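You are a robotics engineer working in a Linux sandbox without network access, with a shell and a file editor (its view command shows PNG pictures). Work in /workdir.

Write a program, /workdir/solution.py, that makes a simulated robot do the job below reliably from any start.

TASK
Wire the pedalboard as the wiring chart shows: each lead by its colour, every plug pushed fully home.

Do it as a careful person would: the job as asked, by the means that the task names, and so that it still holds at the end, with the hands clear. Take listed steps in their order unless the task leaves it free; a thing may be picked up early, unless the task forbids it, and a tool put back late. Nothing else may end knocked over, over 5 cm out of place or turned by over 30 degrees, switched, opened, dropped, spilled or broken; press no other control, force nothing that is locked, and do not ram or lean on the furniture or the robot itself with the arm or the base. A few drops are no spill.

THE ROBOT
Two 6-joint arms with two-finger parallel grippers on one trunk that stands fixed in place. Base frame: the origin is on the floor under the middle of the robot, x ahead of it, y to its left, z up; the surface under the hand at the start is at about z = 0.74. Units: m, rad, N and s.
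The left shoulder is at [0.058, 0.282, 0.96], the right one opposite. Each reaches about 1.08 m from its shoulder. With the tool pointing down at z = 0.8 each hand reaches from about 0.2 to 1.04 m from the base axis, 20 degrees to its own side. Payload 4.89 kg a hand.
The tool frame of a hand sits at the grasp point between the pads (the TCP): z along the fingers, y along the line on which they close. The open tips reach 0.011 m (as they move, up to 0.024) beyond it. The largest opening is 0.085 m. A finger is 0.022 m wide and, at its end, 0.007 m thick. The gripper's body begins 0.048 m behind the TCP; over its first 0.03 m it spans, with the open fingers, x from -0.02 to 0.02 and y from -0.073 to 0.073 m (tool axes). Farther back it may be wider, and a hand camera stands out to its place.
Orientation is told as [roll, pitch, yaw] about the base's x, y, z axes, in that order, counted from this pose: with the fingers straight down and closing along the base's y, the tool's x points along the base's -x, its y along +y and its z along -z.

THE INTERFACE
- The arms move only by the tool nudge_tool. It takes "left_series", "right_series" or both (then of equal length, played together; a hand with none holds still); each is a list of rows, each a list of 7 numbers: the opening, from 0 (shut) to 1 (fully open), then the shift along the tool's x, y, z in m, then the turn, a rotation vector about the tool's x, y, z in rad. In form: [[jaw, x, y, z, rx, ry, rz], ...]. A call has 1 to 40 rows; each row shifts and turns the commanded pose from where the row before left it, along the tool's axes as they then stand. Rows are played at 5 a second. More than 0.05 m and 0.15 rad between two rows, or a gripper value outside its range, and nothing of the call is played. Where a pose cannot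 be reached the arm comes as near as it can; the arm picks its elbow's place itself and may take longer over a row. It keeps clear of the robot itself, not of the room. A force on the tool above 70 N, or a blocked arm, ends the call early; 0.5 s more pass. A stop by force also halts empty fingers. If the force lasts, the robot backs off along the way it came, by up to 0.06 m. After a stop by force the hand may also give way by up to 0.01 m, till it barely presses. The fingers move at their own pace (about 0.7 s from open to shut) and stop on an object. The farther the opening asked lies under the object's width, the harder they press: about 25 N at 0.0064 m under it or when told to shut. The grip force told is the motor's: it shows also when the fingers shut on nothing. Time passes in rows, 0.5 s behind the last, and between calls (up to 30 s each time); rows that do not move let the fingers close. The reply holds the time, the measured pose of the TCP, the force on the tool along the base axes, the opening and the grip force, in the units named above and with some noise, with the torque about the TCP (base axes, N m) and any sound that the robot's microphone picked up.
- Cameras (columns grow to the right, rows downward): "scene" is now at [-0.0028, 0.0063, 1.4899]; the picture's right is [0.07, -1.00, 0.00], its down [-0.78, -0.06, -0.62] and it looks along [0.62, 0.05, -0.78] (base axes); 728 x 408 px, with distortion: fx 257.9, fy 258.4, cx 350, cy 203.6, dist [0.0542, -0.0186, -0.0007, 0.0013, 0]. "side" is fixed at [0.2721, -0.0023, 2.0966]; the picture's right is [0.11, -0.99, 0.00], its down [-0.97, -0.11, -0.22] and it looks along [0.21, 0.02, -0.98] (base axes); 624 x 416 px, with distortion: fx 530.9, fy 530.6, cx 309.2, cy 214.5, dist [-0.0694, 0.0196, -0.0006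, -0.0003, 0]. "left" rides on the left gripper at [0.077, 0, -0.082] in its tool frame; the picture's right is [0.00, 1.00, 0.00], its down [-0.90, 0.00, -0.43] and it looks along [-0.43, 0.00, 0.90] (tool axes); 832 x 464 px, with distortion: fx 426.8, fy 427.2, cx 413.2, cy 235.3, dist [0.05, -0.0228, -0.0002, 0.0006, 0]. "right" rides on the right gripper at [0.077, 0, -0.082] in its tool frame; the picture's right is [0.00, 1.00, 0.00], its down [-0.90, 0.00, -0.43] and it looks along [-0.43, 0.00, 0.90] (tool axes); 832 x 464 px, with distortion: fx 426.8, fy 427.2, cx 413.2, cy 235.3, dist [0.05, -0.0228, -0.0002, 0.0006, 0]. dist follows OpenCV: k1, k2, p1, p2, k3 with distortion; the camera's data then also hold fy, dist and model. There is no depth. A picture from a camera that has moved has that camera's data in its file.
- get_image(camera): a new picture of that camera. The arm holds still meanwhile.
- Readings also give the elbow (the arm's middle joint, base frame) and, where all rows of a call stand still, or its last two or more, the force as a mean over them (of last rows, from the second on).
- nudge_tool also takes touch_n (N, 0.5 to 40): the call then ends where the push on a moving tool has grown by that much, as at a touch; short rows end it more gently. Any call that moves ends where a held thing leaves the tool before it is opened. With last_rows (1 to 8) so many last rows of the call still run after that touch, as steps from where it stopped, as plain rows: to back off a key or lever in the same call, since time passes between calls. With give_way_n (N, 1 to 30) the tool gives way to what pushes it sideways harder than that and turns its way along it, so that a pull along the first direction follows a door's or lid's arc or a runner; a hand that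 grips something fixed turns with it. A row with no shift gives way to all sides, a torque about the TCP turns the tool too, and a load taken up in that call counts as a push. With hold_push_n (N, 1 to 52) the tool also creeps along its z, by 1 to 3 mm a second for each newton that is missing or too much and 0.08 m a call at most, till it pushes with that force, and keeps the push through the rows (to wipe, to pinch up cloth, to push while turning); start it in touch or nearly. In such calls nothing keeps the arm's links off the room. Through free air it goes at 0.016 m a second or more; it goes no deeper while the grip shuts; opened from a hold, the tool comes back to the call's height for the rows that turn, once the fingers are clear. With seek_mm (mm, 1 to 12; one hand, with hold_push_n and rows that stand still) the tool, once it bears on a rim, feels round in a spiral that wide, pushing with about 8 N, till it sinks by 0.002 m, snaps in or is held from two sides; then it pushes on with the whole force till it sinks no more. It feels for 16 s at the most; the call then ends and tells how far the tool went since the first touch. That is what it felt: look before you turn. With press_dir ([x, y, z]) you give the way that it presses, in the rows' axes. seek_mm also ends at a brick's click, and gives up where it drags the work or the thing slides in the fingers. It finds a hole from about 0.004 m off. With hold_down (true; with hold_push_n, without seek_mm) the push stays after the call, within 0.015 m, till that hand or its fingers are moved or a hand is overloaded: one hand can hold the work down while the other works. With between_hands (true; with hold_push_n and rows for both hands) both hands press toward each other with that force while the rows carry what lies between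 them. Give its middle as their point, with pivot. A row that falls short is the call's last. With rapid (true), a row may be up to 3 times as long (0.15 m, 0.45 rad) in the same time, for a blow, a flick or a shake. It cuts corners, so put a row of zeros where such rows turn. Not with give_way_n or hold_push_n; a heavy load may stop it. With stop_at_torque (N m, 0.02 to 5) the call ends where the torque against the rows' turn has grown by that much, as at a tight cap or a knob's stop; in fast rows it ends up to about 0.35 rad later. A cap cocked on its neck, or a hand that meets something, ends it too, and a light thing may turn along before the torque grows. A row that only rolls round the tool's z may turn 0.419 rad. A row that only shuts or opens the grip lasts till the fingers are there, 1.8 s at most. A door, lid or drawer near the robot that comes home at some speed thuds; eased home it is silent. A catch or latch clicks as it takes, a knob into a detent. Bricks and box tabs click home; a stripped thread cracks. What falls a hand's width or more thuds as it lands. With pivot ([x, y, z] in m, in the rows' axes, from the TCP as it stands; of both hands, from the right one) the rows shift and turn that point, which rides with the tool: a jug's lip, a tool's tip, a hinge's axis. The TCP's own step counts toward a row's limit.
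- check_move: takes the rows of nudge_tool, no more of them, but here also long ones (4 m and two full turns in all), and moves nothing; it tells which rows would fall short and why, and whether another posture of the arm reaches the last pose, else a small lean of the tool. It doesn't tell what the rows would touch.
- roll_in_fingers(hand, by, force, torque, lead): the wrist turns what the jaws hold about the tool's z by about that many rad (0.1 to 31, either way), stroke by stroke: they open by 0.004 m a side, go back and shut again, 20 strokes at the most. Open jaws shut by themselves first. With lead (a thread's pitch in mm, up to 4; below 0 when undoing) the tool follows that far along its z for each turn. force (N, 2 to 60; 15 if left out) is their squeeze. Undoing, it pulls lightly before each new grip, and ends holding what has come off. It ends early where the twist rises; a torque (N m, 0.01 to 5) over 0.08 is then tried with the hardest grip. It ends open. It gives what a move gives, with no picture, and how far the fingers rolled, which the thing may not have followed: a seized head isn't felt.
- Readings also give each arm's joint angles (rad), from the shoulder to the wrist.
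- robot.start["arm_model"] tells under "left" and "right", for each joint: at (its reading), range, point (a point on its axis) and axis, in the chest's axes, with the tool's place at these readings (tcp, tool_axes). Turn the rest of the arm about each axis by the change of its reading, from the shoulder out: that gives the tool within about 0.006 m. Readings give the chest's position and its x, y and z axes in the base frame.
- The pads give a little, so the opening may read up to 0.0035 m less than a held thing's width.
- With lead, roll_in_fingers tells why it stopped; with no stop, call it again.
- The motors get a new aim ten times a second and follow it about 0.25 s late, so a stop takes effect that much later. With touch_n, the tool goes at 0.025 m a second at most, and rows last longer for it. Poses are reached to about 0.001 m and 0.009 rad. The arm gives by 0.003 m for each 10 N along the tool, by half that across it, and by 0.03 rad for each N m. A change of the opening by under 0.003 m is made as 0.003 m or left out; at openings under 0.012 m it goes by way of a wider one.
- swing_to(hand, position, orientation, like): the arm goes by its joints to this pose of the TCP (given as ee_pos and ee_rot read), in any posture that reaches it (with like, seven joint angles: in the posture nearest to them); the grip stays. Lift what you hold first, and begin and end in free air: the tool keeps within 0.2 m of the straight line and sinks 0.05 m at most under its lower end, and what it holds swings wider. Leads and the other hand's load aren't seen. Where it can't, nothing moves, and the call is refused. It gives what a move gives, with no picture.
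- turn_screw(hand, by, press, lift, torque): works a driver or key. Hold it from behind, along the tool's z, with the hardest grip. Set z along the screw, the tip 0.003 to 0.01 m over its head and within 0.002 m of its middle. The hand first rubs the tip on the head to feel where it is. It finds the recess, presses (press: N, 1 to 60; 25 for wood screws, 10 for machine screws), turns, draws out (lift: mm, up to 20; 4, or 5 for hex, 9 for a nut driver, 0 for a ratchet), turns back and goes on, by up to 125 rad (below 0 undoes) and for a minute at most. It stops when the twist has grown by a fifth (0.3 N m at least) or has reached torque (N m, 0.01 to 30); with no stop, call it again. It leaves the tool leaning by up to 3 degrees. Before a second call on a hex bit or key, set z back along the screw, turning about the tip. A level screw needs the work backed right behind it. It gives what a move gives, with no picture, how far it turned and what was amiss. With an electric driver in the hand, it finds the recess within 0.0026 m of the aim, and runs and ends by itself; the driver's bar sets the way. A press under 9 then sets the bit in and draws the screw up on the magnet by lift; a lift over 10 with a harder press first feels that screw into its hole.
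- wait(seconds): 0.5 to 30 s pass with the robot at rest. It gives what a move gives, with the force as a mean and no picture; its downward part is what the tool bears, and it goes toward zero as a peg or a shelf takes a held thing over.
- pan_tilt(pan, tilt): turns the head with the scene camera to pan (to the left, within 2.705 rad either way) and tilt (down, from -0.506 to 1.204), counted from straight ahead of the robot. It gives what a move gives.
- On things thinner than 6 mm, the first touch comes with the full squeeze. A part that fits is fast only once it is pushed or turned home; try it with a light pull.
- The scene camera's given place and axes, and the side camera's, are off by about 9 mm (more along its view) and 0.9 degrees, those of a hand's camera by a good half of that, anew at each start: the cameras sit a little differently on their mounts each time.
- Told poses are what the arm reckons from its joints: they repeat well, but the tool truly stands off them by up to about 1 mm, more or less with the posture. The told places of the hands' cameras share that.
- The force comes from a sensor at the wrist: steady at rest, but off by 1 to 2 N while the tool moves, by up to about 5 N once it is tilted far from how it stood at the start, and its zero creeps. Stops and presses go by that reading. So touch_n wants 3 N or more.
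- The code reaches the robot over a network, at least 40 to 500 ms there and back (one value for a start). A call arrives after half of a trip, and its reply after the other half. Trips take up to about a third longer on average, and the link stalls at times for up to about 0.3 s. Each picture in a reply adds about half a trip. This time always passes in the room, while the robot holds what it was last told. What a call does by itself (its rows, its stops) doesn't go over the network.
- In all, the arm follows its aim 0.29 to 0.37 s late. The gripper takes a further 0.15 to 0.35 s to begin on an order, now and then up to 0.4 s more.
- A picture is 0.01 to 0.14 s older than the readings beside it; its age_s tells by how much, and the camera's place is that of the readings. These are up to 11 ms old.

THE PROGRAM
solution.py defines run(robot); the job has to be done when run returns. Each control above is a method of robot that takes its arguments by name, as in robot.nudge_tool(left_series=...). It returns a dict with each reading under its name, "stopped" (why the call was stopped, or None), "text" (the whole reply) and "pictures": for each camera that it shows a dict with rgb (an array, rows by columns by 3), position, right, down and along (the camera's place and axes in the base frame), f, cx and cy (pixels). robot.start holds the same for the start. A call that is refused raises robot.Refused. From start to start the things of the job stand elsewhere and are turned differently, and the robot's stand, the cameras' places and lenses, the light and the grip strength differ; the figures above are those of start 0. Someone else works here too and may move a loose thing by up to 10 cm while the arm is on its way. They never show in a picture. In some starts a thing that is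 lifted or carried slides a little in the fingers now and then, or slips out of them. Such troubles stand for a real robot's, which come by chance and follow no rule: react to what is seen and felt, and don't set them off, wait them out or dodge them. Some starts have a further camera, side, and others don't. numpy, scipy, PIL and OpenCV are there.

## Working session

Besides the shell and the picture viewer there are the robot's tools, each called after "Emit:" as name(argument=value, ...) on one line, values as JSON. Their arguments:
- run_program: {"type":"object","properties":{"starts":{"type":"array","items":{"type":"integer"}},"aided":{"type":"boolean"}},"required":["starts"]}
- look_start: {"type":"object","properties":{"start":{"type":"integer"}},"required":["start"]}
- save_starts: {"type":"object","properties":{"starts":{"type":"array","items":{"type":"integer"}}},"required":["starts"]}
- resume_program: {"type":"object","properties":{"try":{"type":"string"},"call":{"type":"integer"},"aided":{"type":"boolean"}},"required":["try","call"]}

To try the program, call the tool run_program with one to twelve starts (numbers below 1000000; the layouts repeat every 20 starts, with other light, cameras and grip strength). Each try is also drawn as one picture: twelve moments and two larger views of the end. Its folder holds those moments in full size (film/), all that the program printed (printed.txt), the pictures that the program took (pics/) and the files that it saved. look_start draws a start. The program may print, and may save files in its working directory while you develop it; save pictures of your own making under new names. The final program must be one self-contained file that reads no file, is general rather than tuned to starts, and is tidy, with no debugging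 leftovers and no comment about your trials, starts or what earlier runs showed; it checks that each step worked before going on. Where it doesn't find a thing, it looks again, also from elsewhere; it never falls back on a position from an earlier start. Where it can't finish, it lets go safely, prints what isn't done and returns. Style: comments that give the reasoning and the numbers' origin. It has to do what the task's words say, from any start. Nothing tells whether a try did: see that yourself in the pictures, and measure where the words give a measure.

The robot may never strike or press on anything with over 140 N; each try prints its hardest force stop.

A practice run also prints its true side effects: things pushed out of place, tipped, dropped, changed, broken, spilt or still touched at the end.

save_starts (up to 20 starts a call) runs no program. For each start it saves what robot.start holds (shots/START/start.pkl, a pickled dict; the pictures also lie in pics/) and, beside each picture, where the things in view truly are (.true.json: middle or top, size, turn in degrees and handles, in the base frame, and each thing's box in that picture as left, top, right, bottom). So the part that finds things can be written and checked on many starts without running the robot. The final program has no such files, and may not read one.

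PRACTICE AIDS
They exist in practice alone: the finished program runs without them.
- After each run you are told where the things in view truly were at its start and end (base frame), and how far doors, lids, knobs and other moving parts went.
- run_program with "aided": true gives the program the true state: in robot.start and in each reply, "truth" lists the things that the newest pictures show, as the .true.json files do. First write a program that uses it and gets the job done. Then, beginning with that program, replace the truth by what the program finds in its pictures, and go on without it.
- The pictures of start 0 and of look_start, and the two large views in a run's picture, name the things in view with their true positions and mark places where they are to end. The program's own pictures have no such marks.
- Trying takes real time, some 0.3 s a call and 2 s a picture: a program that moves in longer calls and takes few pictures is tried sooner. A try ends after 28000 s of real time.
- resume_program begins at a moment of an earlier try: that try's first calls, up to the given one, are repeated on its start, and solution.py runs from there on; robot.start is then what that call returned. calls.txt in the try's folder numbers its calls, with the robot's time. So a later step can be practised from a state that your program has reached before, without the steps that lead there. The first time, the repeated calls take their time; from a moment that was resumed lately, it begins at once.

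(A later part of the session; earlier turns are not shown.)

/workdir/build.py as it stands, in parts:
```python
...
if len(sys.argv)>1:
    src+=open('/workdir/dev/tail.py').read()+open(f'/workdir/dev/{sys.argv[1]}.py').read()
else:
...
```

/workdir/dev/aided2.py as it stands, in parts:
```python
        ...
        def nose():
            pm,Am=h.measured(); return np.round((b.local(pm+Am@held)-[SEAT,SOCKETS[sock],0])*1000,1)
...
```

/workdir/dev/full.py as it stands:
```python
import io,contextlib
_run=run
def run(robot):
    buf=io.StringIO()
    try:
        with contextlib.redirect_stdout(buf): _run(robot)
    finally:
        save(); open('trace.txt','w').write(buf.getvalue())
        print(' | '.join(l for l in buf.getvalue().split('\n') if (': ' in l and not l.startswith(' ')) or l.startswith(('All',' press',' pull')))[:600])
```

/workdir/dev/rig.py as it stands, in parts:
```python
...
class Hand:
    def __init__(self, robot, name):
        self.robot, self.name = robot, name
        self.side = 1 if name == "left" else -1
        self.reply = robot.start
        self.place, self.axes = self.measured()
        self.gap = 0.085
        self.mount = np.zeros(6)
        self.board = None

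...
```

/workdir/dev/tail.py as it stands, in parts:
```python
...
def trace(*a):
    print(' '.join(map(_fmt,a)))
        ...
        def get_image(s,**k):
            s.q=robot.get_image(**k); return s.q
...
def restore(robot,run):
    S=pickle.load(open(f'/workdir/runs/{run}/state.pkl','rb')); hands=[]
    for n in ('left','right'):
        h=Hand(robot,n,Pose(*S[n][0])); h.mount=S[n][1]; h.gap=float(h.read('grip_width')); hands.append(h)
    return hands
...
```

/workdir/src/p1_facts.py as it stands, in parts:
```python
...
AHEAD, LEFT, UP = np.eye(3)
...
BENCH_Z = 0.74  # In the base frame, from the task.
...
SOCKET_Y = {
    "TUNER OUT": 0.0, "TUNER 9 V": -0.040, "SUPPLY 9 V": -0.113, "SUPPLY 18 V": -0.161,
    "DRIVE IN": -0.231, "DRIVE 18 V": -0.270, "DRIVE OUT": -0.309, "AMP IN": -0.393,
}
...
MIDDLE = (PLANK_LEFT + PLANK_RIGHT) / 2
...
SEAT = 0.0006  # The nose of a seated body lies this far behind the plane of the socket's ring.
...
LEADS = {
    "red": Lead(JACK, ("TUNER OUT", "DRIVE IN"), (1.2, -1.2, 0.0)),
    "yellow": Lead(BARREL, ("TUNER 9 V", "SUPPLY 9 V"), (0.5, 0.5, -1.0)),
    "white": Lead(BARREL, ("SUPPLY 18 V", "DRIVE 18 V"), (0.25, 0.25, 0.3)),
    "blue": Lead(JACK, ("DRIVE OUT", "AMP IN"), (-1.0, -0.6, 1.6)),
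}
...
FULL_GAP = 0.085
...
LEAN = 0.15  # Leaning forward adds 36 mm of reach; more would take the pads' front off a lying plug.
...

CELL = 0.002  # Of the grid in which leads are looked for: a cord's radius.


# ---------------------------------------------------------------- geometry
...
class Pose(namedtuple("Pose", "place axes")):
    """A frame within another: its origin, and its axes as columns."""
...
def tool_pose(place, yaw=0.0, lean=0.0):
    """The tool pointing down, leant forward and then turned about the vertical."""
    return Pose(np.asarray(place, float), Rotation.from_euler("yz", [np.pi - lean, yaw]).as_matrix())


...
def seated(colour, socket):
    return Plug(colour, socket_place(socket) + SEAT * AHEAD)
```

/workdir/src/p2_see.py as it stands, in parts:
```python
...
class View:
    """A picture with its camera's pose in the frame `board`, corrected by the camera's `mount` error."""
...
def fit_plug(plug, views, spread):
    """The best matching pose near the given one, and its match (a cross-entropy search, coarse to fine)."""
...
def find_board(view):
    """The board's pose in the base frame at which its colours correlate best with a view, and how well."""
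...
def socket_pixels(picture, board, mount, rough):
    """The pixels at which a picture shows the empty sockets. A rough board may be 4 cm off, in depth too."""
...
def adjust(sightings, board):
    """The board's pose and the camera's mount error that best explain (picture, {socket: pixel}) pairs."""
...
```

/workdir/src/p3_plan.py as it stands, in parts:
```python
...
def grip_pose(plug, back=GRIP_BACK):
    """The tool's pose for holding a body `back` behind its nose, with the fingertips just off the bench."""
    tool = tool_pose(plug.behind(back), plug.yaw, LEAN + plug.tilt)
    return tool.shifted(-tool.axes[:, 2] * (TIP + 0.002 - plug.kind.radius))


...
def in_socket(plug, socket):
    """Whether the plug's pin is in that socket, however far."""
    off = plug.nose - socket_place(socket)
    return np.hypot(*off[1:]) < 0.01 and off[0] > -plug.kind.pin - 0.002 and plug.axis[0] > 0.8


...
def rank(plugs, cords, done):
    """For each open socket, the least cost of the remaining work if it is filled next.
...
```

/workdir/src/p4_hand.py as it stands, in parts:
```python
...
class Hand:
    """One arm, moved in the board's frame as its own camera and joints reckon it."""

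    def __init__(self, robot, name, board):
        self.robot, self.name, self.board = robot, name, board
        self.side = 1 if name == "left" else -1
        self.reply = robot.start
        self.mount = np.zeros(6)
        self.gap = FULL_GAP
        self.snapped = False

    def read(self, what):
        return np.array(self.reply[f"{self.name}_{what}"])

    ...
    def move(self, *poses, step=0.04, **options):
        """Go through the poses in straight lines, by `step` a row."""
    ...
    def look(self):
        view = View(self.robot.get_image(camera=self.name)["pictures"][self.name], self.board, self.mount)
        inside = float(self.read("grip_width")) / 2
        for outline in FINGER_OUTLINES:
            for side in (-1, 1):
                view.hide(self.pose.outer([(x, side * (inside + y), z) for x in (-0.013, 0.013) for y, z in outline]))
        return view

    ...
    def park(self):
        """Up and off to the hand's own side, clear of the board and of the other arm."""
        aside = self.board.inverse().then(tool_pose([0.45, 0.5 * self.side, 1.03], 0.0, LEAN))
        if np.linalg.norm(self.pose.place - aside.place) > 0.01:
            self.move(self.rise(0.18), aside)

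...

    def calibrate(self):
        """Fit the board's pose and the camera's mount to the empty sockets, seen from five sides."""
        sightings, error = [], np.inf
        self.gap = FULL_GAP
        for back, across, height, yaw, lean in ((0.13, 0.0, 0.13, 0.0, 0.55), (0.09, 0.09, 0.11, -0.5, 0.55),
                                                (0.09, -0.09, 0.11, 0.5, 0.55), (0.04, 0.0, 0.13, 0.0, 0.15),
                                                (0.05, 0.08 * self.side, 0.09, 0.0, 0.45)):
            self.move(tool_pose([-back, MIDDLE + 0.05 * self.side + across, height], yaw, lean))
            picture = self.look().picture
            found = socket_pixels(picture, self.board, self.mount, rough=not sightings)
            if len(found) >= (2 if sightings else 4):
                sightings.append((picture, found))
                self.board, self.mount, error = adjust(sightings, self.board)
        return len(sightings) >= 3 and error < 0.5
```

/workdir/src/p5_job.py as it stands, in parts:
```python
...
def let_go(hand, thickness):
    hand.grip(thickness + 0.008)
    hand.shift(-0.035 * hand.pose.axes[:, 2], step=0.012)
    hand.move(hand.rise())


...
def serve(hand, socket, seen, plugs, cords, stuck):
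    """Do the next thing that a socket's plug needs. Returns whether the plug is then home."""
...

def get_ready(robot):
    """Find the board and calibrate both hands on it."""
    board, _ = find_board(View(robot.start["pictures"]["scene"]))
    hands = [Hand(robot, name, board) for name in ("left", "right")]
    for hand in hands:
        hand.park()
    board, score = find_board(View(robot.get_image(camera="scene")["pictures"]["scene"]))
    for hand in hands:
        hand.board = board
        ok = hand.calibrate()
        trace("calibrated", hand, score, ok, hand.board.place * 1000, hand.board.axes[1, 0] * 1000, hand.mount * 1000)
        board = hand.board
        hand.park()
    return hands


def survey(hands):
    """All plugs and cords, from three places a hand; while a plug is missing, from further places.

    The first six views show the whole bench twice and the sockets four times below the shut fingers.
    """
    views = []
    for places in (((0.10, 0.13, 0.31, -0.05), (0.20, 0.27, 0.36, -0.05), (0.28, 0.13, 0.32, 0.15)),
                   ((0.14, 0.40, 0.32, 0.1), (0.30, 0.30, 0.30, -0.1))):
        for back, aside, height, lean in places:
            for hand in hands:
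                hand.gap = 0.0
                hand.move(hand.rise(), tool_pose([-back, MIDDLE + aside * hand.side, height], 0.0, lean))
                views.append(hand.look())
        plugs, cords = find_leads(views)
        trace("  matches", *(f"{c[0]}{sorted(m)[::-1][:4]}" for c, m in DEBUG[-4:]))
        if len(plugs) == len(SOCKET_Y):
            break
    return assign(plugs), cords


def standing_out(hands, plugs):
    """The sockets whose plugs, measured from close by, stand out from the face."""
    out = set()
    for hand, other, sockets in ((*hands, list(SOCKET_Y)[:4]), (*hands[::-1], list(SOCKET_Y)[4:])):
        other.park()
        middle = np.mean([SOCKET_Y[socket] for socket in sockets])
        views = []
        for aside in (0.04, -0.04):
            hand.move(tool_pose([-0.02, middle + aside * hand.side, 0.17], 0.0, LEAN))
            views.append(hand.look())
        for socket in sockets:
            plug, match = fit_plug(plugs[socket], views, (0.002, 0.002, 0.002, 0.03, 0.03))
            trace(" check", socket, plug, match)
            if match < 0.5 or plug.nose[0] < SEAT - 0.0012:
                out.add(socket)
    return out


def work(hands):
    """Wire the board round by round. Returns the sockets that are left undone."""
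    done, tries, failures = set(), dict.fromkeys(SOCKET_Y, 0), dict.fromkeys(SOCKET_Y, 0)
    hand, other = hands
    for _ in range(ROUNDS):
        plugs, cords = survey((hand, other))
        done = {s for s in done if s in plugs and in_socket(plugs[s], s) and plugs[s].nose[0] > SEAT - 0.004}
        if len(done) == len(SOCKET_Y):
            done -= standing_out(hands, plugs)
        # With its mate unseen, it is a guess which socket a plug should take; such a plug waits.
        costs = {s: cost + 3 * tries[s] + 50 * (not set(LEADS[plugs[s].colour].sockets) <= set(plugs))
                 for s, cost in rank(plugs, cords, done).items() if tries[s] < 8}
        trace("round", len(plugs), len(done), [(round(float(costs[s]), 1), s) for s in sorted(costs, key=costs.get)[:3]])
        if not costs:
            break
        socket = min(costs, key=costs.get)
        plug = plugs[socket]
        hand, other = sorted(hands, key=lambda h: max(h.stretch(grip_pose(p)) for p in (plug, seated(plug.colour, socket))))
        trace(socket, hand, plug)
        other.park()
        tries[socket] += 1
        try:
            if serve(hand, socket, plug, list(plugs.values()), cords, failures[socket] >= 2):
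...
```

```bash
cd /workdir; cp -r src src_012; python3 - <<'EOF'
import re
p='src/p4_hand.py'; s=open(p).read()
s=s.replace('''    def __init__(self, robot, name, board):
        self.robot, self.name, self.board = robot, name, board
        self.side = 1 if name == "left" else -1
        self.reply = robot.start
        self.mount = np.zeros(6)
''','''    def __init__(self, robot, name):
        self.robot, self.name = robot, name
        self.side = 1 if name == "left" else -1
        self.reply = robot.start
        self.board, self.mount = Pose(BENCH_Z * UP, np.eye(3)), np.zeros(6)  # Until `calibrate` knows better.
''')
old=s[s.index('    def calibrate(self):'):]
new='''    def calibrate(self, board, aside):
        """Refine the board's pose and fit the camera's mount to the empty sockets, seen from five sides.

        Returns whether at least three of the pictures agree to half a pixel.
        """
        self.board, self.mount, self.gap = board, np.zeros(6), FULL_GAP
        sightings = []
        for back, across, height, yaw, lean in ((0.13, 0.0, 0.13, 0.0, 0.55), (0.09, 0.09, 0.11, -0.5, 0.55),
                                                (0.09, -0.09, 0.11, 0.5, 0.55), (0.04, 0.0, 0.13, 0.0, 0.15),
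                                                (0.05, 0.08 * self.side, 0.09, 0.0, 0.45)):
            self.move(tool_pose([-back, MIDDLE + aside * self.side + across, height], yaw, lean))
            picture = self.look().picture
            found = socket_pixels(picture, self.board, self.mount, rough=not sightings)
            if len(found) >= (2 if sightings else 4):
                board, mount, error = adjust(sightings + [(picture, found)], self.board)
                trace("  sighted", len(found), error)
                if error < 0.5:
                    self.board, self.mount = board, mount
                    sightings.append((picture, found))
        return len(sightings) >= 3
'''
s=s.replace(old,new); open(p,'w').write(s)

p='src/p5_job.py'; s=open(p).read()
old=s[s.index('def get_ready(robot):'):s.index('def survey(hands):')]
new='''def get_ready(robot, hands):
    """Find the board and calibrate both hands on it. Returns whether that worked.

    A miss is followed by a new look with the head turned, and by hand camera pictures from other places.
    """
    ready = []
    for pan, aside in ((None, 0.05), (0.0, 0.02), (0.35, 0.08), (-0.35, 0.0)):
        if pan is not None:
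            robot.pan_tilt(pan=pan, tilt=0.8)
        board, match = find_board(View(robot.get_image(camera="scene")["pictures"]["scene"]))
        if match < 0.7:  # The board itself correlates at over 0.8.
            continue
        for hand in [hand for hand in hands if hand not in ready]:
            if hand.calibrate(ready[0].board if ready else board, aside):
                ready.append(hand)
            trace("calibrated", hand, match, hand in ready, hand.board.place * 1000, hand.board.axes[1, 0] * 1000, hand.mount * 1000)
            hand.park()
        if len(ready) == len(hands):
            return True
    print("The board's sockets were not found.")
    return False


'''
s=s.replace(old,new)
old=s[s.index('def standing_out(hands, plugs):'):]
new='''def standing_out(hands, plugs):
    """The sockets whose plugs, measured from close by, stand out from the face by more than the camera errs."""
    out = set()
    for hand, other, sockets in ((*hands, list(SOCKET_Y)[:4]), (*hands[::-1], list(SOCKET_Y)[4:])):
        other.park()
        middle = np.mean([SOCKET_Y[socket] for socket in sockets])
        views = []
        for aside in (0.04, -0.04):
            hand.move(tool_pose([-0.02, middle + aside * hand.side, 0.17], 0.0, LEAN))
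            views.append(hand.look())
        for socket in set(sockets) & set(plugs):
            plug, match = fit_plug(plugs[socket], views, (0.002, 0.002, 0.002, 0.03, 0.03))
            trace(" check", socket, plug, match)
            if match < 0.5 or plug.nose[0] < SEAT - 0.0012:
                out.add(socket)
    return out


def work(hands):
    """Wire the board round by round. Returns the sockets whose plugs are home."""
    done, tries, failures = set(), dict.fromkeys(SOCKET_Y, 0), dict.fromkeys(SOCKET_Y, 0)
    hand, other = hands
    while True:
        plugs, cords = survey((hand, other))
        # A survey tells a plug's place to about 2 mm, so the last word is left to a closer look.
        done = {s for s in done if s in plugs and in_socket(plugs[s], s) and plugs[s].nose[0] > SEAT - 0.004}
        if all(s in done or tries[s] == TRIES for s in plugs):
            done -= standing_out(hands, plugs)
        # With its mate unseen, it is a guess which socket a plug should take; such a plug waits.
        costs = {s: cost + 3 * tries[s] + 50 * (not set(LEADS[plugs[s].colour].sockets) <= set(plugs))
                 for s, cost in rank(plugs, cords, done).items() if tries[s] < TRIES}
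        trace("round", len(plugs), len(done), [(round(float(costs[s]), 1), s) for s in sorted(costs, key=costs.get)[:3]])
        if not costs:
            return done
        socket = min(costs, key=costs.get)
        plug = plugs[socket]
        grips = [grip_pose(plug), grip_pose(seated(plug.colour, socket))]
        hand, other = sorted(hands, key=lambda one: max(map(one.stretch, grips)))
        trace(socket, hand, plug)
        other.park()
        tries[socket] += 1
        try:
            if serve(hand, socket, plug, list(plugs.values()), cords, stuck=failures[socket] == 2):
                done.add(socket)
            failures[socket] = 0
        except Setback as setback:
            print(f"{socket}: {setback}")
            failures[socket] = (failures[socket] + 1) % 3
            let_go(hand, 2 * plug.kind.radius)


def run(robot):
    hands = [Hand(robot, name) for name in ("left", "right")]
    for hand in hands:
        hand.park()
    done = work(hands) if get_ready(robot, hands) else set()
    for hand in hands:
        hand.park()
    undone = [socket for socket in SOCKET_Y if socket not in done]
    print("Not done: " + ", ".join(undone) if undone else "All eight plugs are home.")
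'''
s=s.replace(old,new); open(p,'w').write(s)

p='src/p1_facts.py'; s=open(p).read()
s=s.replace('''CELL = 0.002  # Of the grid in which leads are looked for: a cord's radius.
''','''CELL = 0.002  # Of the grid in which leads are looked for: a cord's radius.
TRIES = 8  # Rounds that one socket may take: enough to pull its plug clear twice and try it anew each time.
''')
open(p,'w').write(s)
p='dev/tail.py'; s=open(p).read()
s=s.replace("h=Hand(robot,n,Pose(*S[n][0])); h.mount","h=Hand(robot,n); h.board=Pose(*S[n][0]); h.mount"); open(p,'w').write(s)
p='dev/full.py'; s=open(p).read()
s=s.replace("('All',","('All','The',"); open(p,'w').write(s)
EOF
python3 build.py full; python3 dev/stats.py 12 | head -12; grep -h calibrated runs/012_*/trace.txt | cut -c1-150
```

```text
012_start1 
012_start2 
012_start3 SUPPLY 9 V l@134 rim 0.8 ready[-0.9, -0.5] | DRIVE 18 V r@281 moved [0.5665, 0.7, 0.5, 0.7, 0.3, 3.1] | DRIVE OUT r@484 moved [0.69, 0.5, 0.4, 0.4, 0.2, 2.5] | DRIVE OUT r@484 rim 3.1 ready[-0.0, 0.4]
012_start5 DRIVE 18 V l@311 moved [0.5101, 0.1, -0.1, 0.1, 0.7, 2.3]
012_start6 TUNER OUT: something is under the fingers | TUNER OUT: something is under the fingers |  pull l@553 [13.6 13.8 13.3  3.5  1.5  1.2  1.2  1.5  2.1] [
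012_start7 AMP IN r@385 moved [0.6884, 0.3, 0.5, 0.4, -0.1, 5.0]
012_start9 SUPPLY 9 V l@286 rim 2.6 ready[-0.8, -0.3]
DC depths [0.8 2.6 4.1 4.3 4.4 4.5 4.6 4.7 4.8 4.8 4.8 4.9 5.  5. ] jack [ 3.1 14.4 15.4 17.6 18.3 18.6 18.9 19.  19.2 19.2 19.2 19.3 19.4 19.4]
in 55 mean [ 0.   0.1 -3.1 -0.1  0.4] sd [0.2 0.4 0.4 0.4 0.4] min [-0.4 -0.7 -4.  -1.1 -0.6] max [ 0.7  0.9 -2.3  0.9  1.8]
shove 56 mean [-17.3   0.3   2.8] sd [2.1 2.  1.5] min [-24.6  -4.4  -0.5] max [-12.9   4.1   6. ]
sight 58 mean [ 6.2 -0.   0.  -0.   0.   0.7  0.  -0.   0.1] sd [0.8 0.2 0.5 0.3 0.3 1.  0.1 0.2 0.1] min [ 4.2 -0.5 -1.3 -0.6 -0.6 -0.8 -0.2 -0.4 -0.3] max [8.  0.7 0.7 0.7 0.7 5.  0.3 0.4 0.4]
pick 56 mean [ 0.3 -0.1 -0.1 -0.1 35.7] sd [0.4 0.4 1.  0.2 6.1] min [-0.8 -1.  -1.6 -0.5 23.1] max [ 1.1  1.3  3.1  0.2 42.3]
calibrated l@21 0.859 True [832.  220.9 740.6] 1.82 [-3.4  7.  -2.2  6.9  7.6 -1. ]
calibrated r@38 0.859 True [832.9 219.5 740.4] 0.4588 [ 0.7 -2.   1.1 -2.8 -0.8 -4.6]
calibrated l@22 0.8736 False [842. 277. 740.] 0 [0. 0. 0. 0. 0. 0.]
calibrated r@43 0.8736 True [832.7 271.2 739.7] 1.892 [ 0.3 -4.9 -7.7 -0.1  2.5 -7.6]
calibrated l@19 0.8665 True [832.2 220.5 739.4] 0.3882 [-0.5 -1.1  2.8  1.6 -2.7  6.6]
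calibrated r@37 0.8665 True [832.6 220.  740.5] 1.245 [ 3.6 -5.5 -1.4 -6.3 -6.   1.3]
calibrated l@22 0.8527 True [732.2 120.7 739.1] 2.745 [ -0.7  -4.6 -10.8  -2.1   8.1  -5.7]
calibrated r@40 0.8527 True [731.3 120.6 740.3] 2.514 [  1.4   2.  -11.9  -3.6  -9.6 -11.5]
calibrated l@17 0.8617 True [682.3 321.1 739.4] 2.39 [-3.9 -2.6  2.9  2.5  2.6  2.4]
calibrated r@33 0.8617 True [683.4 320.1 740.7] 0.3876 [-3.8  3.  -7.2 -1.6 -1.6  1. ]
calibrated l@18 0.853 True [782.3 270.3 738.7] -1.173 [-1.9  0.1  1.2 -3.1 -6.5  1.9]
calibrated r@33 0.853 True [783.4 269.6 741.4] 0.6101 [ 0.6 -2.7  5.6 -1.9 -4.5 -1.1]
calibrated l@21 0.8743 True [882.5 219.8 739. ] 0.7702 [ -1.   -7.1   4.  -10.9  -6.9   0.8]
calibrated r@41 0.8743 True [884.  219.7 742.4] -0.9835 [-4.3 -2.8  3.7  6.9 -5.9 -6. ]
calibrated l@18 0.8296 True [682.4 169.5 739.3] -1.973 [-3.4  2.1 -4.8 -5.5 -2.2  0.7]
calibrated r@33 0.8296 True [683.2 168.9 740.8] 0.04635 [ 0.6 -2.  -3.3 -3.7  8.1  1.5]
```

Emit:
run_program(starts=[10,11,12,13,14,15,16,17,18,19], aided=true)

```text
start 10: the program ran to its end; ended at 690 s after 330 calls; force stops 0; side effects: none; picture: runs/013_start10/film.png
truly, at the start (base frame, m): yellow lead middle [0.546, 0.272, 0.74]; yellow plug middle [0.65, 0.337, 0.746], turned -87.0 degrees; yellow plug middle [0.655, 0.218, 0.746], turned -87.0 degrees; red lead middle [0.656, 0.116, 0.743]; red plug middle [0.775, 0.171, 0.747], turned -93.0 degrees; red plug middle [0.77, 0.051, 0.747], turned -93.0 degrees; white lead middle [0.612, 0.043, 0.744]; white plug middle [0.704, 0.122, 0.746], turned -77.0 degrees; white plug middle [0.728, 0.006, 0.746], turned -79.0 degrees; blue lead middle [0.624, -0.193, 0.743]; blue plug middle [0.751, -0.158, 0.747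], turned -102.0 degrees; blue plug middle [0.726, -0.276, 0.747], turned -102.0 degrees
truly, at the end (base frame, m): yellow lead middle [0.715, 0.191, 0.761]; yellow plug middle [0.82, 0.23, 0.781], turned -90.0 degrees; yellow plug middle [0.82, 0.157, 0.781], turned -90.0 degrees; red lead middle [0.726, 0.155, 0.759]; red plug middle [0.826, 0.27, 0.781], turned -90.0 degrees; red plug middle [0.826, 0.039, 0.781], turned -90.0 degrees; white lead middle [0.715, 0.056, 0.761]; white plug middle [0.82, 0.109, 0.781], turned -90.0 degrees; white plug middle [0.82, 0.0, 0.781], turned -90.0 degrees; blue lead middle [0.711, -0.081, 0.76]; blue plug middle [0.826, -0.039, 0.781], turned -90.0 degrees; blue plug middle [0.826, -0.123, 0.781], turned -90.0 degrees; flannel middle [0.768, -0.652, 0.764], its own corners [[0.807, -0.652, 0.741], [0.762, -0.742, 0.741], [0.738, -0.685, 0.741], [0.756, -0.507, 0.741]], 23% lying open
All eight plugs are home.

start 11: the program ran to its end; ended at 590 s after 326 calls; force stops 0; side effects: none; picture: runs/013_start11/film.png
truly, at the start (base frame, m): yellow lead middle [0.728, 0.432, 0.743]; yellow plug middle [0.85, 0.426, 0.746], turned -122.0 degrees; yellow plug middle [0.786, 0.324, 0.746], turned -122.0 degrees; red lead middle [0.707, 0.185, 0.744]; red plug middle [0.815, 0.258, 0.747], turned -83.0 degrees; red plug middle [0.831, 0.139, 0.747], turned -84.0 degrees; white lead middle [0.716, 0.145, 0.743]; white plug middle [0.835, 0.181, 0.746], turned -103.0 degrees; white plug middle [0.804, 0.063, 0.746], turned -103.0 degrees; blue lead middle [0.708, -0.192, 0.743]; blue plug middle [0.818, -0.122, 0.747], turned -85.0 degrees; blue plug middle [0.829, -0.241, 0.747], turned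 -85.0 degrees
truly, at the end (base frame, m): yellow lead middle [0.765, 0.241, 0.761]; yellow plug middle [0.87, 0.28, 0.781], turned -90.0 degrees; yellow plug middle [0.87, 0.207, 0.781], turned -90.0 degrees; red lead middle [0.775, 0.205, 0.763]; red plug middle [0.876, 0.32, 0.781], turned -90.0 degrees; red plug middle [0.876, 0.089, 0.781], turned -90.0 degrees; white lead middle [0.765, 0.103, 0.76]; white plug middle [0.87, 0.159, 0.781], turned -90.0 degrees; white plug middle [0.87, 0.05, 0.781], turned -90.0 degrees; blue lead middle [0.761, -0.031, 0.761]; blue plug middle [0.876, 0.011, 0.781], turned -90.0 degrees; blue plug middle [0.876, -0.073, 0.781], turned -90.0 degrees
All eight plugs are home.

start 12: the program ran to its end; ended at 584 s after 329 calls; force stops 0; side effects: none; picture: runs/013_start12/film.png
truly, at the start (base frame, m): yellow lead middle [0.607, 0.113, 0.743]; yellow plug middle [0.723, 0.153, 0.746], turned -100.0 degrees; yellow plug middle [0.702, 0.036, 0.746], turned -101.0 degrees; red lead middle [0.663, 0.054, 0.743]; red plug middle [0.784, 0.103, 0.747], turned -95.0 degrees; red plug middle [0.773, -0.017, 0.747], turned -95.0 degrees; white lead middle [0.681, -0.15, 0.744]; white plug middle [0.765, -0.06, 0.746], turned -72.0 degrees; white plug middle [0.801, -0.176, 0.746], turned -73.0 degrees; blue lead middle [0.631, -0.248, 0.743]; blue plug middle [0.762, -0.251, 0.747], turned -120.0 degrees; blue plug middle [0.705, -0.358, 0.747], turned -120.0 degrees
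truly, at the end (base frame, m): yellow lead middle [0.765, 0.097, 0.761]; yellow plug middle [0.87, 0.13, 0.781], turned -90.0 degrees; yellow plug middle [0.87, 0.057, 0.781], turned -90.0 degrees; red lead middle [0.777, 0.048, 0.763]; red plug middle [0.876, 0.17, 0.781], turned -90.0 degrees; red plug middle [0.876, -0.061, 0.781], turned -90.0 degrees; white lead middle [0.768, -0.063, 0.761]; white plug middle [0.87, 0.009, 0.781], turned -90.0 degrees; white plug middle [0.87, -0.1, 0.781], turned -90.0 degrees; blue lead middle [0.762, -0.174, 0.761]; blue plug middle [0.876, -0.139, 0.781], turned -90.0 degrees; blue plug middle [0.876, -0.223, 0.781], turned -90.0 degrees
All eight plugs are home.

start 13: the program ran to its end; ended at 618 s after 335 calls; force stops 0; side effects: none; picture: runs/013_start13/film.png
truly, at the start (base frame, m): yellow lead middle [0.607, 0.247, 0.744]; yellow plug middle [0.726, 0.268, 0.746], turned -109.0 degrees; yellow plug middle [0.692, 0.159, 0.746], turned -109.0 degrees; red lead middle [0.649, 0.202, 0.743]; red plug middle [0.777, 0.184, 0.747], turned -127.0 degrees; red plug middle [0.711, 0.084, 0.747], turned -125.0 degrees; white lead middle [0.64, -0.014, 0.743]; white plug middle [0.756, 0.023, 0.746], turned -102.0 degrees; white plug middle [0.731, -0.095, 0.746], turned -102.0 degrees; blue lead middle [0.64, -0.218, 0.743]; blue plug middle [0.768, -0.188, 0.747], turned -104.0 degrees; blue plug middle [0.738, -0.305, 0.747], turned -104.0 degrees
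truly, at the end (base frame, m): yellow lead middle [0.715, 0.189, 0.76]; yellow plug middle [0.82, 0.23, 0.781], turned -90.0 degrees; yellow plug middle [0.82, 0.157, 0.781], turned -90.0 degrees; red lead middle [0.724, 0.155, 0.765]; red plug middle [0.826, 0.27, 0.781], turned -90.0 degrees; red plug middle [0.826, 0.039, 0.781], turned -90.0 degrees; white lead middle [0.715, 0.056, 0.762]; white plug middle [0.82, 0.109, 0.781], turned -90.0 degrees; white plug middle [0.82, 0.0, 0.781], turned -90.0 degrees; blue lead middle [0.711, -0.08, 0.76]; blue plug middle [0.826, -0.039, 0.781], turned -90.0 degrees; blue plug middle [0.826, -0.123, 0.781], turned -90.0 degrees; flannel middle [0.768, -0.652, 0.764], its own corners [[0.807, -0.652, 0.741], [0.762, -0.742, 0.741], [0.738, -0.685, 0.741], [0.756, -0.507, 0.741]], 23% lying open
All eight plugs are home.

start 14: the program ran to its end; ended at 728 s after 460 calls; force stops 0; side effects: none; picture: runs/013_start14/film.png
truly, at the start (base frame, m): yellow lead middle [0.598, 0.342, 0.743]; yellow plug middle [0.72, 0.35, 0.746], turned -116.0 degrees; yellow plug middle [0.668, 0.242, 0.746], turned -116.0 degrees; red lead middle [0.525, 0.101, 0.744]; red plug middle [0.634, 0.172, 0.747], turned -83.0 degrees; red plug middle [0.649, 0.055, 0.747], turned -87.0 degrees; white lead middle [0.554, 0.037, 0.743]; white plug middle [0.654, 0.108, 0.746], turned -84.0 degrees; white plug middle [0.667, -0.012, 0.746], turned -84.0 degrees; blue lead middle [0.479, -0.234, 0.742]; blue plug middle [0.602, -0.189, 0.747], turned -97.0 degrees; blue plug middle [0.587, -0.307, 0.747], turned -97.0 degrees; wiring chart middle [0.952, -0.027, 0.885], turned -90.0 degrees
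truly, at the end (base frame, m): yellow lead middle [0.615, 0.142, 0.762]; yellow plug middle [0.72, 0.18, 0.781], turned -90.0 degrees; yellow plug middle [0.72, 0.107, 0.781], turned -90.0 degrees; red lead middle [0.625, 0.105, 0.763]; red plug middle [0.726, 0.22, 0.781], turned -90.0 degrees; red plug middle [0.726, -0.011, 0.781], turned -90.0 degrees; white lead middle [0.615, 0.01, 0.759]; white plug middle [0.72, 0.059, 0.781], turned -90.0 degrees; white plug middle [0.72, -0.05, 0.78], turned -91.0 degrees; blue lead middle [0.611, -0.13, 0.76]; blue plug middle [0.726, -0.089, 0.781], turned -90.0 degrees; blue plug middle [0.726, -0.172, 0.781], turned -91.0 degrees; flannel middle [0.668, -0.702, 0.764], its own corners [[0.707, -0.701, 0.741], [0.662, -0.791, 0.741], [0.638, -0.734, 0.741], [0.656, -0.557, 0.741]], 23% lying open
DRIVE OUT: something is under the fingers |  press r@470 0.0077 |  press r@686 0.0077 | All eight plugs are home.

start 15: the program ran to its end; ended at 556 s after 332 calls; force stops 0; side effects: none; picture: runs/013_start15/film.png
truly, at the start (base frame, m): yellow lead middle [0.493, 0.154, 0.744]; yellow plug middle [0.612, 0.18, 0.746], turned -107.0 degrees; yellow plug middle [0.578, 0.065, 0.746], turned -109.0 degrees; red lead middle [0.562, 0.065, 0.743]; red plug middle [0.683, 0.114, 0.747], turned -95.0 degrees; red plug middle [0.673, -0.005, 0.747], turned -95.0 degrees; white lead middle [0.488, -0.04, 0.743]; white plug middle [0.596, 0.021, 0.746], turned -89.0 degrees; white plug middle [0.593, -0.102, 0.746], turned -91.0 degrees; blue lead middle [0.556, -0.223, 0.743]; blue plug middle [0.67, -0.157, 0.747], turned -87.0 degrees; blue plug middle [0.676, -0.276, 0.747], turned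 -87.0 degrees; wiring chart middle [0.951, -0.008, 0.885], turned -90.0 degrees
truly, at the end (base frame, m): yellow lead middle [0.615, 0.092, 0.762]; yellow plug middle [0.72, 0.13, 0.781], turned -90.0 degrees; yellow plug middle [0.72, 0.057, 0.781], turned -90.0 degrees; red lead middle [0.626, 0.054, 0.76]; red plug middle [0.726, 0.17, 0.781], turned -90.0 degrees; red plug middle [0.726, -0.061, 0.781], turned -90.0 degrees; white lead middle [0.615, -0.044, 0.762]; white plug middle [0.72, 0.009, 0.781], turned -91.0 degrees; white plug middle [0.72, -0.1, 0.782], turned -90.0 degrees; blue lead middle [0.61, -0.181, 0.761]; blue plug middle [0.725, -0.139, 0.781], turned -90.0 degrees; blue plug middle [0.726, -0.223, 0.781], turned -90.0 degrees; flannel middle [0.668, -0.752, 0.764], its own corners [[0.707, -0.752, 0.741], [0.662, -0.842, 0.741], [0.638, -0.785, 0.741], [0.656, -0.607, 0.741]], 23% lying open
All eight plugs are home.

start 16: the program ran to its end; ended at 575 s after 332 calls; force stops 0; side effects: none; picture: runs/013_start16/film.png
truly, at the start (base frame, m): yellow lead middle [0.693, 0.316, 0.743]; yellow plug middle [0.816, 0.311, 0.746], turned -122.0 degrees; yellow plug middle [0.752, 0.209, 0.746], turned -122.0 degrees; red lead middle [0.629, 0.043, 0.743]; red plug middle [0.733, 0.123, 0.747], turned -80.0 degrees; red plug middle [0.754, 0.005, 0.747], turned -80.0 degrees; white lead middle [0.652, -0.174, 0.744]; white plug middle [0.706, -0.075, 0.746], turned -52.0 degrees; white plug middle [0.78, -0.169, 0.746], turned -52.0 degrees; blue lead middle [0.579, -0.125, 0.742]; blue plug middle [0.708, -0.15, 0.747], turned -128.0 degrees; blue plug middle [0.634, -0.244, 0.747], turned -128.0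 degrees
truly, at the end (base frame, m): yellow lead middle [0.715, 0.091, 0.761]; yellow plug middle [0.82, 0.13, 0.781], turned -90.0 degrees; yellow plug middle [0.82, 0.057, 0.781], turned -90.0 degrees; red lead middle [0.726, 0.055, 0.76]; red plug middle [0.826, 0.17, 0.781], turned -90.0 degrees; red plug middle [0.826, -0.061, 0.781], turned -90.0 degrees; white lead middle [0.718, -0.03, 0.761]; white plug middle [0.82, 0.009, 0.78], turned -90.0 degrees; white plug middle [0.82, -0.1, 0.781], turned -90.0 degrees; blue lead middle [0.711, -0.181, 0.761]; blue plug middle [0.826, -0.139, 0.781], turned -90.0 degrees; blue plug middle [0.826, -0.223, 0.781], turned -90.0 degrees
All eight plugs are home.

start 17: the program ran to its end; ended at 593 s after 331 calls; force stops 0; side effects: none; picture: runs/013_start17/film.png
truly, at the start (base frame, m): yellow lead middle [0.599, 0.266, 0.743]; yellow plug middle [0.68, 0.358, 0.746], turned -71.0 degrees; yellow plug middle [0.719, 0.244, 0.746], turned -71.0 degrees; red lead middle [0.604, 0.116, 0.743]; red plug middle [0.719, 0.178, 0.747], turned -89.0 degrees; red plug middle [0.721, 0.058, 0.747], turned -89.0 degrees; white lead middle [0.57, 0.052, 0.744]; white plug middle [0.664, 0.13, 0.746], turned -79.0 degrees; white plug middle [0.686, 0.013, 0.746], turned -80.0 degrees; blue lead middle [0.558, -0.152, 0.743]; blue plug middle [0.657, -0.066, 0.747], turned -76.0 degrees; blue plug middle [0.686, -0.182, 0.747], turned -76.0 degrees
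truly, at the end (base frame, m): yellow lead middle [0.665, 0.193, 0.761]; yellow plug middle [0.77, 0.23, 0.781], turned -90.0 degrees; yellow plug middle [0.77, 0.157, 0.781], turned -90.0 degrees; red lead middle [0.675, 0.155, 0.764]; red plug middle [0.776, 0.27, 0.781], turned -90.0 degrees; red plug middle [0.776, 0.039, 0.781], turned -90.0 degrees; white lead middle [0.665, 0.055, 0.761]; white plug middle [0.77, 0.109, 0.781], turned -90.0 degrees; white plug middle [0.77, 0.0, 0.781], turned -90.0 degrees; blue lead middle [0.661, -0.081, 0.761]; blue plug middle [0.776, -0.039, 0.781], turned -90.0 degrees; blue plug middle [0.776, -0.123, 0.781], turned -90.0 degrees; flannel middle [0.718, -0.652, 0.764], its own corners [[0.757, -0.652, 0.741], [0.712, -0.742, 0.741], [0.688, -0.685, 0.741], [0.706, -0.507, 0.741]], 23% lying open
All eight plugs are home.

start 18: the program ran to its end; ended at 558 s after 332 calls; force stops 0; side effects: none; picture: runs/013_start18/film.png
truly, at the start (base frame, m): yellow lead middle [0.523, 0.235, 0.743]; yellow plug middle [0.633, 0.29, 0.746], turned -93.0 degrees; yellow plug middle [0.627, 0.17, 0.746], turned -93.0 degrees; red lead middle [0.485, 0.061, 0.744]; red plug middle [0.613, 0.088, 0.747], turned -105.0 degrees; red plug middle [0.582, -0.028, 0.747], turned -107.0 degrees; white lead middle [0.558, 0.002, 0.743]; white plug middle [0.674, 0.041, 0.746], turned -100.0 degrees; white plug middle [0.652, -0.077, 0.746], turned -101.0 degrees; blue lead middle [0.571, -0.261, 0.743]; blue plug middle [0.651, -0.157, 0.747], turned -65.0 degrees; blue plug middle [0.702, -0.265, 0.747], turned -65.0 degrees
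truly, at the end (base frame, m): yellow lead middle [0.615, 0.192, 0.76]; yellow plug middle [0.72, 0.23, 0.781], turned -90.0 degrees; yellow plug middle [0.72, 0.157, 0.781], turned -90.0 degrees; red lead middle [0.628, 0.148, 0.767]; red plug middle [0.726, 0.27, 0.781], turned -90.0 degrees; red plug middle [0.726, 0.039, 0.781], turned -90.0 degrees; white lead middle [0.615, 0.053, 0.761]; white plug middle [0.72, 0.109, 0.781], turned -90.0 degrees; white plug middle [0.72, 0.0, 0.781], turned -90.0 degrees; blue lead middle [0.611, -0.081, 0.761]; blue plug middle [0.726, -0.039, 0.781], turned -90.0 degrees; blue plug middle [0.726, -0.123, 0.781], turned -90.0 degrees; flannel middle [0.668, -0.652, 0.764], its own corners [[0.707, -0.652, 0.741], [0.662, -0.742, 0.741], [0.638, -0.685, 0.741], [0.656, -0.507, 0.741]], 23% lying open
All eight plugs are home.

start 19: the program ran to its end; ended at 572 s after 319 calls; force stops 0; side effects: none; picture: runs/013_start19/film.png
truly, at the start (base frame, m): yellow lead middle [0.479, 0.259, 0.743]; yellow plug middle [0.572, 0.34, 0.746], turned -78.0 degrees; yellow plug middle [0.596, 0.222, 0.746], turned -78.0 degrees; red lead middle [0.48, 0.098, 0.743]; red plug middle [0.608, 0.135, 0.747], turned -101.0 degrees; red plug middle [0.579, 0.018, 0.747], turned -98.0 degrees; white lead middle [0.444, -0.002, 0.744]; white plug middle [0.547, 0.065, 0.746], turned -86.0 degrees; white plug middle [0.555, -0.054, 0.746], turned -86.0 degrees; blue lead middle [0.512, -0.238, 0.743]; blue plug middle [0.629, -0.178, 0.747], turned -90.0 degrees; blue plug middle [0.629, -0.298, 0.747], turned -90.0 degrees
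truly, at the end (base frame, m): yellow lead middle [0.565, 0.141, 0.761]; yellow plug middle [0.67, 0.18, 0.781], turned -90.0 degrees; yellow plug middle [0.67, 0.107, 0.781], turned -90.0 degrees; red lead middle [0.576, 0.102, 0.759]; red plug middle [0.676, 0.22, 0.781], turned -90.0 degrees; red plug middle [0.676, -0.011, 0.781], turned -90.0 degrees; white lead middle [0.565, 0.006, 0.76]; white plug middle [0.67, 0.059, 0.781], turned -90.0 degrees; white plug middle [0.67, -0.05, 0.781], turned -90.0 degrees; blue lead middle [0.561, -0.131, 0.761]; blue plug middle [0.676, -0.089, 0.781], turned -90.0 degrees; blue plug middle [0.676, -0.173, 0.781], turned -90.0 degrees; flannel middle [0.618, -0.702, 0.764], its own corners [[0.657, -0.702, 0.741], [0.612, -0.792, 0.741], [0.588, -0.735, 0.741], [0.606, -0.557, 0.741]], 23% lying open
All eight plugs are home.
```

```bash
cd /workdir; python3 dev/stats.py 13; grep -h sighted runs/013_*/trace.txt | awk '{print $2,$3}' | sort -k2 -n | tail -5; grep -n "" runs/013_start14/trace.txt | sed -n '60,200p' | cut -c1-210
```

```text
013_start10 
013_start11 
013_start12 SUPPLY 9 V l@439 moved [0.6245, -0.7, 0.7, -0.7, -0.0, 3.6] | SUPPLY 18 V l@496 moved [0.5104, 1.2, 0.7, 1.3, 0.2, 10.8]
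013_start13 
013_start14 DRIVE OUT: something is under the fingers | DRIVE 18 V r@153 NOSNAP [-21.4, -2.3, 2.2] | SUPPLY 18 V l@268 rim 0.5 ready[0.2, -0.3] |  press r@470 0.0077 | AMP IN r@604 moved [0.7916, 1.0, 2.1, 1.1, -0.6, 0.8] | AMP IN r@604 NOSNAP [-11.6, -2.0, -2.4] |  press r@686 0.0077
013_start15 DRIVE OUT r@60 NOSNAP [-10.3, -1.5, -1.9]
013_start16 DRIVE IN r@126 moved [0.6701, -0.2, 0.5, -0.2, 0.1, 3.4] | AMP IN r@363 moved [0.7404, 0.9, 0.2, 1.0, -0.4, 5.1]
013_start17 SUPPLY 18 V l@185 rim 1.0 ready[0.0, -0.0]
013_start18 
013_start19 
DC depths [0.5 1.  4.  4.3 4.3 4.4 4.5 4.5 4.6 4.8 4.9 4.9 4.9 4.9] jack [13.7 14.3 14.6 15.1 15.3 15.4 15.9 18.4 18.6 18.8 18.9 18.9 19.  19. ]
in 81 mean [ 0.1  0.1 -3.1  0.   0.3] sd [0.2 0.4 0.3 0.3 0.4] min [-0.5 -0.9 -3.9 -0.9 -0.7] max [ 0.6  0.8 -2.4  0.8  2. ]
shove 83 mean [-17.5   0.2   2.5] sd [3.7 2.7 1.9] min [-33.7  -5.2  -2.4] max [-9.6  5.9  6. ]
sight 83 mean [ 6.2  0.1  0.3  0.1 -0.   0.6  0.   0.1  0. ] sd [0.8 0.4 0.9 0.4 0.3 1.4 0.1 0.2 0.1] min [ 3.6 -0.7 -1.9 -0.7 -0.7 -0.8 -0.2 -0.2 -0.3] max [ 7.9  1.2  2.3  1.3  0.7 10.8  0.3  0.6  0.5]
pick 81 mean [ 0.1 -0.   0.1 -0.1 32.8] sd [0.4 0.5 1.  0.2 6.4] min [-0.9 -1.2 -1.5 -0.5 21.3] max [ 0.9  1.   2.5  0.1 43.3]
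check 80 mean [ 0.6 41.3 -0.  -0.3  9. ] sd [0.3 0.5 0.4 0.8 0.3] min [ 0.  40.3 -1.1 -2.8  8.1] max [ 1.4 42.5  0.8  2.1  9.5]
inspect [0.6918, 0.6998, 0.7751, 0.785, 0.8018]
5 0.2362
7 0.2421
7 0.2534
4 0.2535
5 0.2556
60:  matches r[0.75, 0.72] y[0.72, 0.64, 0.03, 0.01] w[0.77, 0.67, 0.03] b[0.81, 0.8, 0.12, 0.02]
61:round 8 2 [(2.7, 'SUPPLY 18 V'), (4.1, 'SUPPLY 9 V'), (5.8, 'DRIVE OUT')]
62:SUPPLY 18 V l@268 w[ -62.5 -104.7    3.6] y18.9 t0.5
63:  rooms 0 [46 29 32] [49 27 32] [54 24 32]
64: inspect l@277 w[ -64.1 -103.5    6.8] y18.7 t-1.1 0.8189
65:  rooms 0 [47 28 31] [51 26 31] [55 23 31]
66:  entry [-0. -0.  0.] 36.05
67: pick l@287 [ 0.5  0.1 -1. ] 0.012 28.9
68:  withdraw 0
69: sight l@294 0.5623 [-0.3  0.1 -0.3] [-0.2  0.4] [-0.   0.2  0. ]
70:  ready [-2.9  0.2 -0.3]
71:  entered [ 0.5 -0.5  0.2] [-0.1  0.3 -0.1] 0.4994
72: sight l@303 0.5585 [0.1 0.1 0.1] [ 0.2 -0.3] [-0.  0.  0.]
73:  ready [-3.2  0.1  2. ]
74:  entered [5.4 0.  0.7] [ 0.2 -0.5  0. ] -0.1983
75:  shoved [ -17.7 -160.9   61.2] [-15.1   1.7   0.4] True
76:  matches r[0.76, 0.75] y[0.73, 0.69, 0.04, 0.02] w[0.79, 0.78, 0.38, 0.35] b[0.81, 0.8, 0.12, 0.01]
77:round 8 3 [(4.2, 'SUPPLY 9 V'), (6.4, 'DRIVE 18 V'), (7.5, 'DRIVE OUT')]
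78:SUPPLY 9 V l@328 y[-51.7  15.4   4.7] y-25.7 t1.4
79:  rooms 0 [ 17  39 -11] [ 22  39 -11] [ 27  39 -10]
80: inspect l@340 y[-51.6  15.2   5.5] y-25.9 t0.2 0.8641
81:  rooms 0 [ 16  43 -11] [ 21  43 -11] [ 26  43 -10]
82:  entry [-0.  4.  0.] 5.058
83: pick l@351 [-0.6  0.2  0.8] 0.012 28.7
84:  withdraw 0
85: sight l@361 0.6551 [0.3 0.1 0.3] [0.2 0.7] [ 0.  0. -0.]
86:  ready [-3.   0.7 -0.5]
87:  entered [ 5.8  0.1 -0.4] [ 1.7 -0.6 -0.2] 0.2006
88:  shoved [ -17.8 -113.    61.6] [-13.5   0.3   3.8] True
89:  matches r[0.75, 0.72] y[0.73, 0.72, 0.03] w[0.78, 0.76, 0.4, 0.35] b[0.8, 0.78, 0.12, 0.01]
90:round 8 4 [(3.8, 'TUNER 9 V'), (6.6, 'DRIVE 18 V'), (8.0, 'DRIVE OUT')]
91:TUNER 9 V l@386 y[ -0.  130.2   1.3] y30.7 t0.1
92:  rooms 0 [ 22  40 -11] [ 23  40 -11] [ 23  39 -10]
93: inspect l@399 y[ -2.6 128.8   6.5] y30.0 t-0.2 0.8839
94:  rooms 0 [ 26  45 -11] [ 26  45 -11] [ 27  45 -11]
95:  entry [  8. -28.   0.] 5.88
96: pick l@411 [-0.  -0.2 -1. ] 0.012 28.5
97:  withdraw 0
98: sight l@424 0.6272 [0.1 0.2 0.1] [-0.2 -0.2] [0.1 0.  0.1]
99:  ready [-2.7 -0.4 -0.1]
100:  entered [ 5.3 -0.   0.2] [ 1.4 -0.3 -0.4] -0.2997
101:  shoved [-18.2 -39.9  60.5] [-18.2   0.7   3.1] True
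102:  matches r[0.75, 0.75] y[0.73, 0.72] w[0.78, 0.77, 0.39, 0.29] b[0.8, 0.8, 0.12, 0.01]
103:round 8 5 [(4.0, 'DRIVE 18 V'), (5.2, 'DRIVE OUT'), (10.0, 'AMP IN')]
104:DRIVE 18 V r@452 w[  -3.1 -271.3   39.8] y-1.4 t5.0
105: inspect r@460 w[  -1.2 -268.7   37.9] y-1.9 t6.1 0.8624
106:  entry [-0.  0.  0.] 18.91
107: press r@470 0.0077
108:  shoved [ -42.9 -267.4   45.2] [-33.7  -3.3   0.1] True
109:  matches r[0.76, 0.74] y[0.73, 0.72] w[0.79, 0.74, 0.27, 0.01] b[0.81, 0.81, 0.13, 0.01]
110:round 8 5 [(9.6, 'DRIVE 18 V'), (12.5, 'AMP IN'), (14.1, 'DRIVE OUT')]
111:DRIVE 18 V r@491 w[ -11.8 -271.1    5. ] y1.5 t1.1
112:  rooms 2 [ 4 44 -5] [ 6 44 -5] [ 7 44 -3]
113: inspect r@502 w[ -12.4 -269.     6.2] y1.4 t0.5 0.8647
114:  rooms 2 [ 5 46 -7] [ 6 47 -5] [ 6 47 -3]
115:  entry [-0.  0.  0.] 16.38
116: pick r@512 [-0.7 -0.4 -1.2] 0.012 28.5
117:  withdraw 0
118: sight r@520 0.6611 [0.  2.1 0. ] [0.1 0. ] [-0.1  0.6 -0.1]
119:  ready [-3.   0.5  0.1]
120:  entered [ 5.4  0.6 -0.1] [ 2.6  0.1 -0.4] 0.296
121:  shoved [ -28.3 -270.8   58.9] [-13.4  -1.1   0.5] True
122:  matches r[0.76, 0.74] y[0.72, 0.72] w[0.79, 0.78, 0.36, 0.36] b[0.81, 0.81, 0.13, 0.01]
123:round 8 6 [(3.2, 'DRIVE OUT'), (9.1, 'AMP IN')]
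124:DRIVE OUT r@546 b[-122.9 -413.     5.8] y-7.5 t-0.2
125:  rooms 0 [77 43 45] [77 43 43] [77 44 43]
126: inspect r@558 b[-120.8 -411.2    6.5] y-7.5 t1.4 0.8987
127:  rooms 0 [79 43 47] [79 39 45] [79 40 45]
128:  entry [-0. -0.  0.] 47.08
129: pick r@570 [0.2 0.  0.3] 0.0141 28.6
130:  withdraw 0
131: sight r@579 0.7003 [-0.2  2.2 -0.2] [-0.4  0.1] [ 0.   0.6 -0. ]
132:  ready [-3.3 -0.3  0.3]
133:  entered [14.6  0.2  0. ] [ 1.2  0.8 -2.2] 0.4993
134:  shoved [ -16.  -309.9   60.1] [-9.6  0.2 -0.8] True
135:  matches r[0.76, 0.73] y[0.71, 0.7, 0.7] w[0.78, 0.78, 0.38, 0.32] b[0.81, 0.81, 0.12]
136:round 8 7 [(2.7, 'AMP IN')]
137:AMP IN r@604 b[-138.1 -536.8    6.9] y-54.1 t-0.8
138:  rooms 1 [ 99   7 -11] [ 99  15 -11] [ 99  24 -11]
139: inspect r@616 b[-134.5 -536.2    4.9] y-53.8 t1.1 0.8817
140:  rooms 1 [ 95   5 -11] [ 96  14 -11] [ 96  23 -11]
141:  entry [16. 16.  0.] 7.204
142: pick r@627 [-0.3  0.3  2.1] 0.0141 28.8
143:  withdraw 0
144: sight r@638 0.7916 [1.  2.1 1.1] [-0.6  0.8] [0.3 0.6 0.5]
145:  ready [-3.5 -0.2  0.6]
146:  entered [15.4  0.1 -0.7] [-0.9 -0.7 -1.9] 0.3973
147:  shoved [ -26.5 -394.    60. ] [-11.6  -2.   -2.4] False
148:  matches r[0.75, 0.73] y[0.71, 0.71] w[0.77, 0.76, 0.36, 0.36] b[0.86, 0.81]
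149:round 8 7 [(3.1, 'AMP IN')]
150:AMP IN r@666 b[  -0.1 -395.1   41.3] y0.2 t1.0
151: inspect r@676 b[   1.4 -392.1   41. ] y-0.2 t1.3 0.954
152:  entry [-0. -0.  0.] 31.54
153: press r@686 0.0077
154:  shoved [ -46.5 -393.    54. ] [-23.3  -4.    3. ] True
155:  matches r[0.77, 0.74] y[0.73, 0.72] w[0.79, 0.79, 0.37, 0.29] b[0.88, 0.82]
156: check SUPPLY 9 V y[   1.3 -113.3   40.6] y-0.3 t0.4 0.8828
157: check TUNER OUT r[ 1.2 -0.2 40.6] y0.4 t-0.3 0.8968
158: check TUNER 9 V y[  1.2 -40.1  40.8] y-0.2 t0.7 0.8933
159: check SUPPLY 18 V w[   1.3 -161.5   40.3] y-0.7 t-0.7 0.8175
160: check AMP IN b[   1.2 -392.3   41.7] y-0.5 t1.1 0.9496
161: check DRIVE OUT b[   0.9 -308.4   41.5] y-0.1 t0.3 0.9245
162: check DRIVE 18 V w[   1.1 -269.3   40.5] y-0.7 t2.1 0.8731
163: check DRIVE IN r[   1.4 -230.2   40.8] y-0.5 t1.1 0.9125
164:round 8 8 []
165:All eight plugs are home.
```

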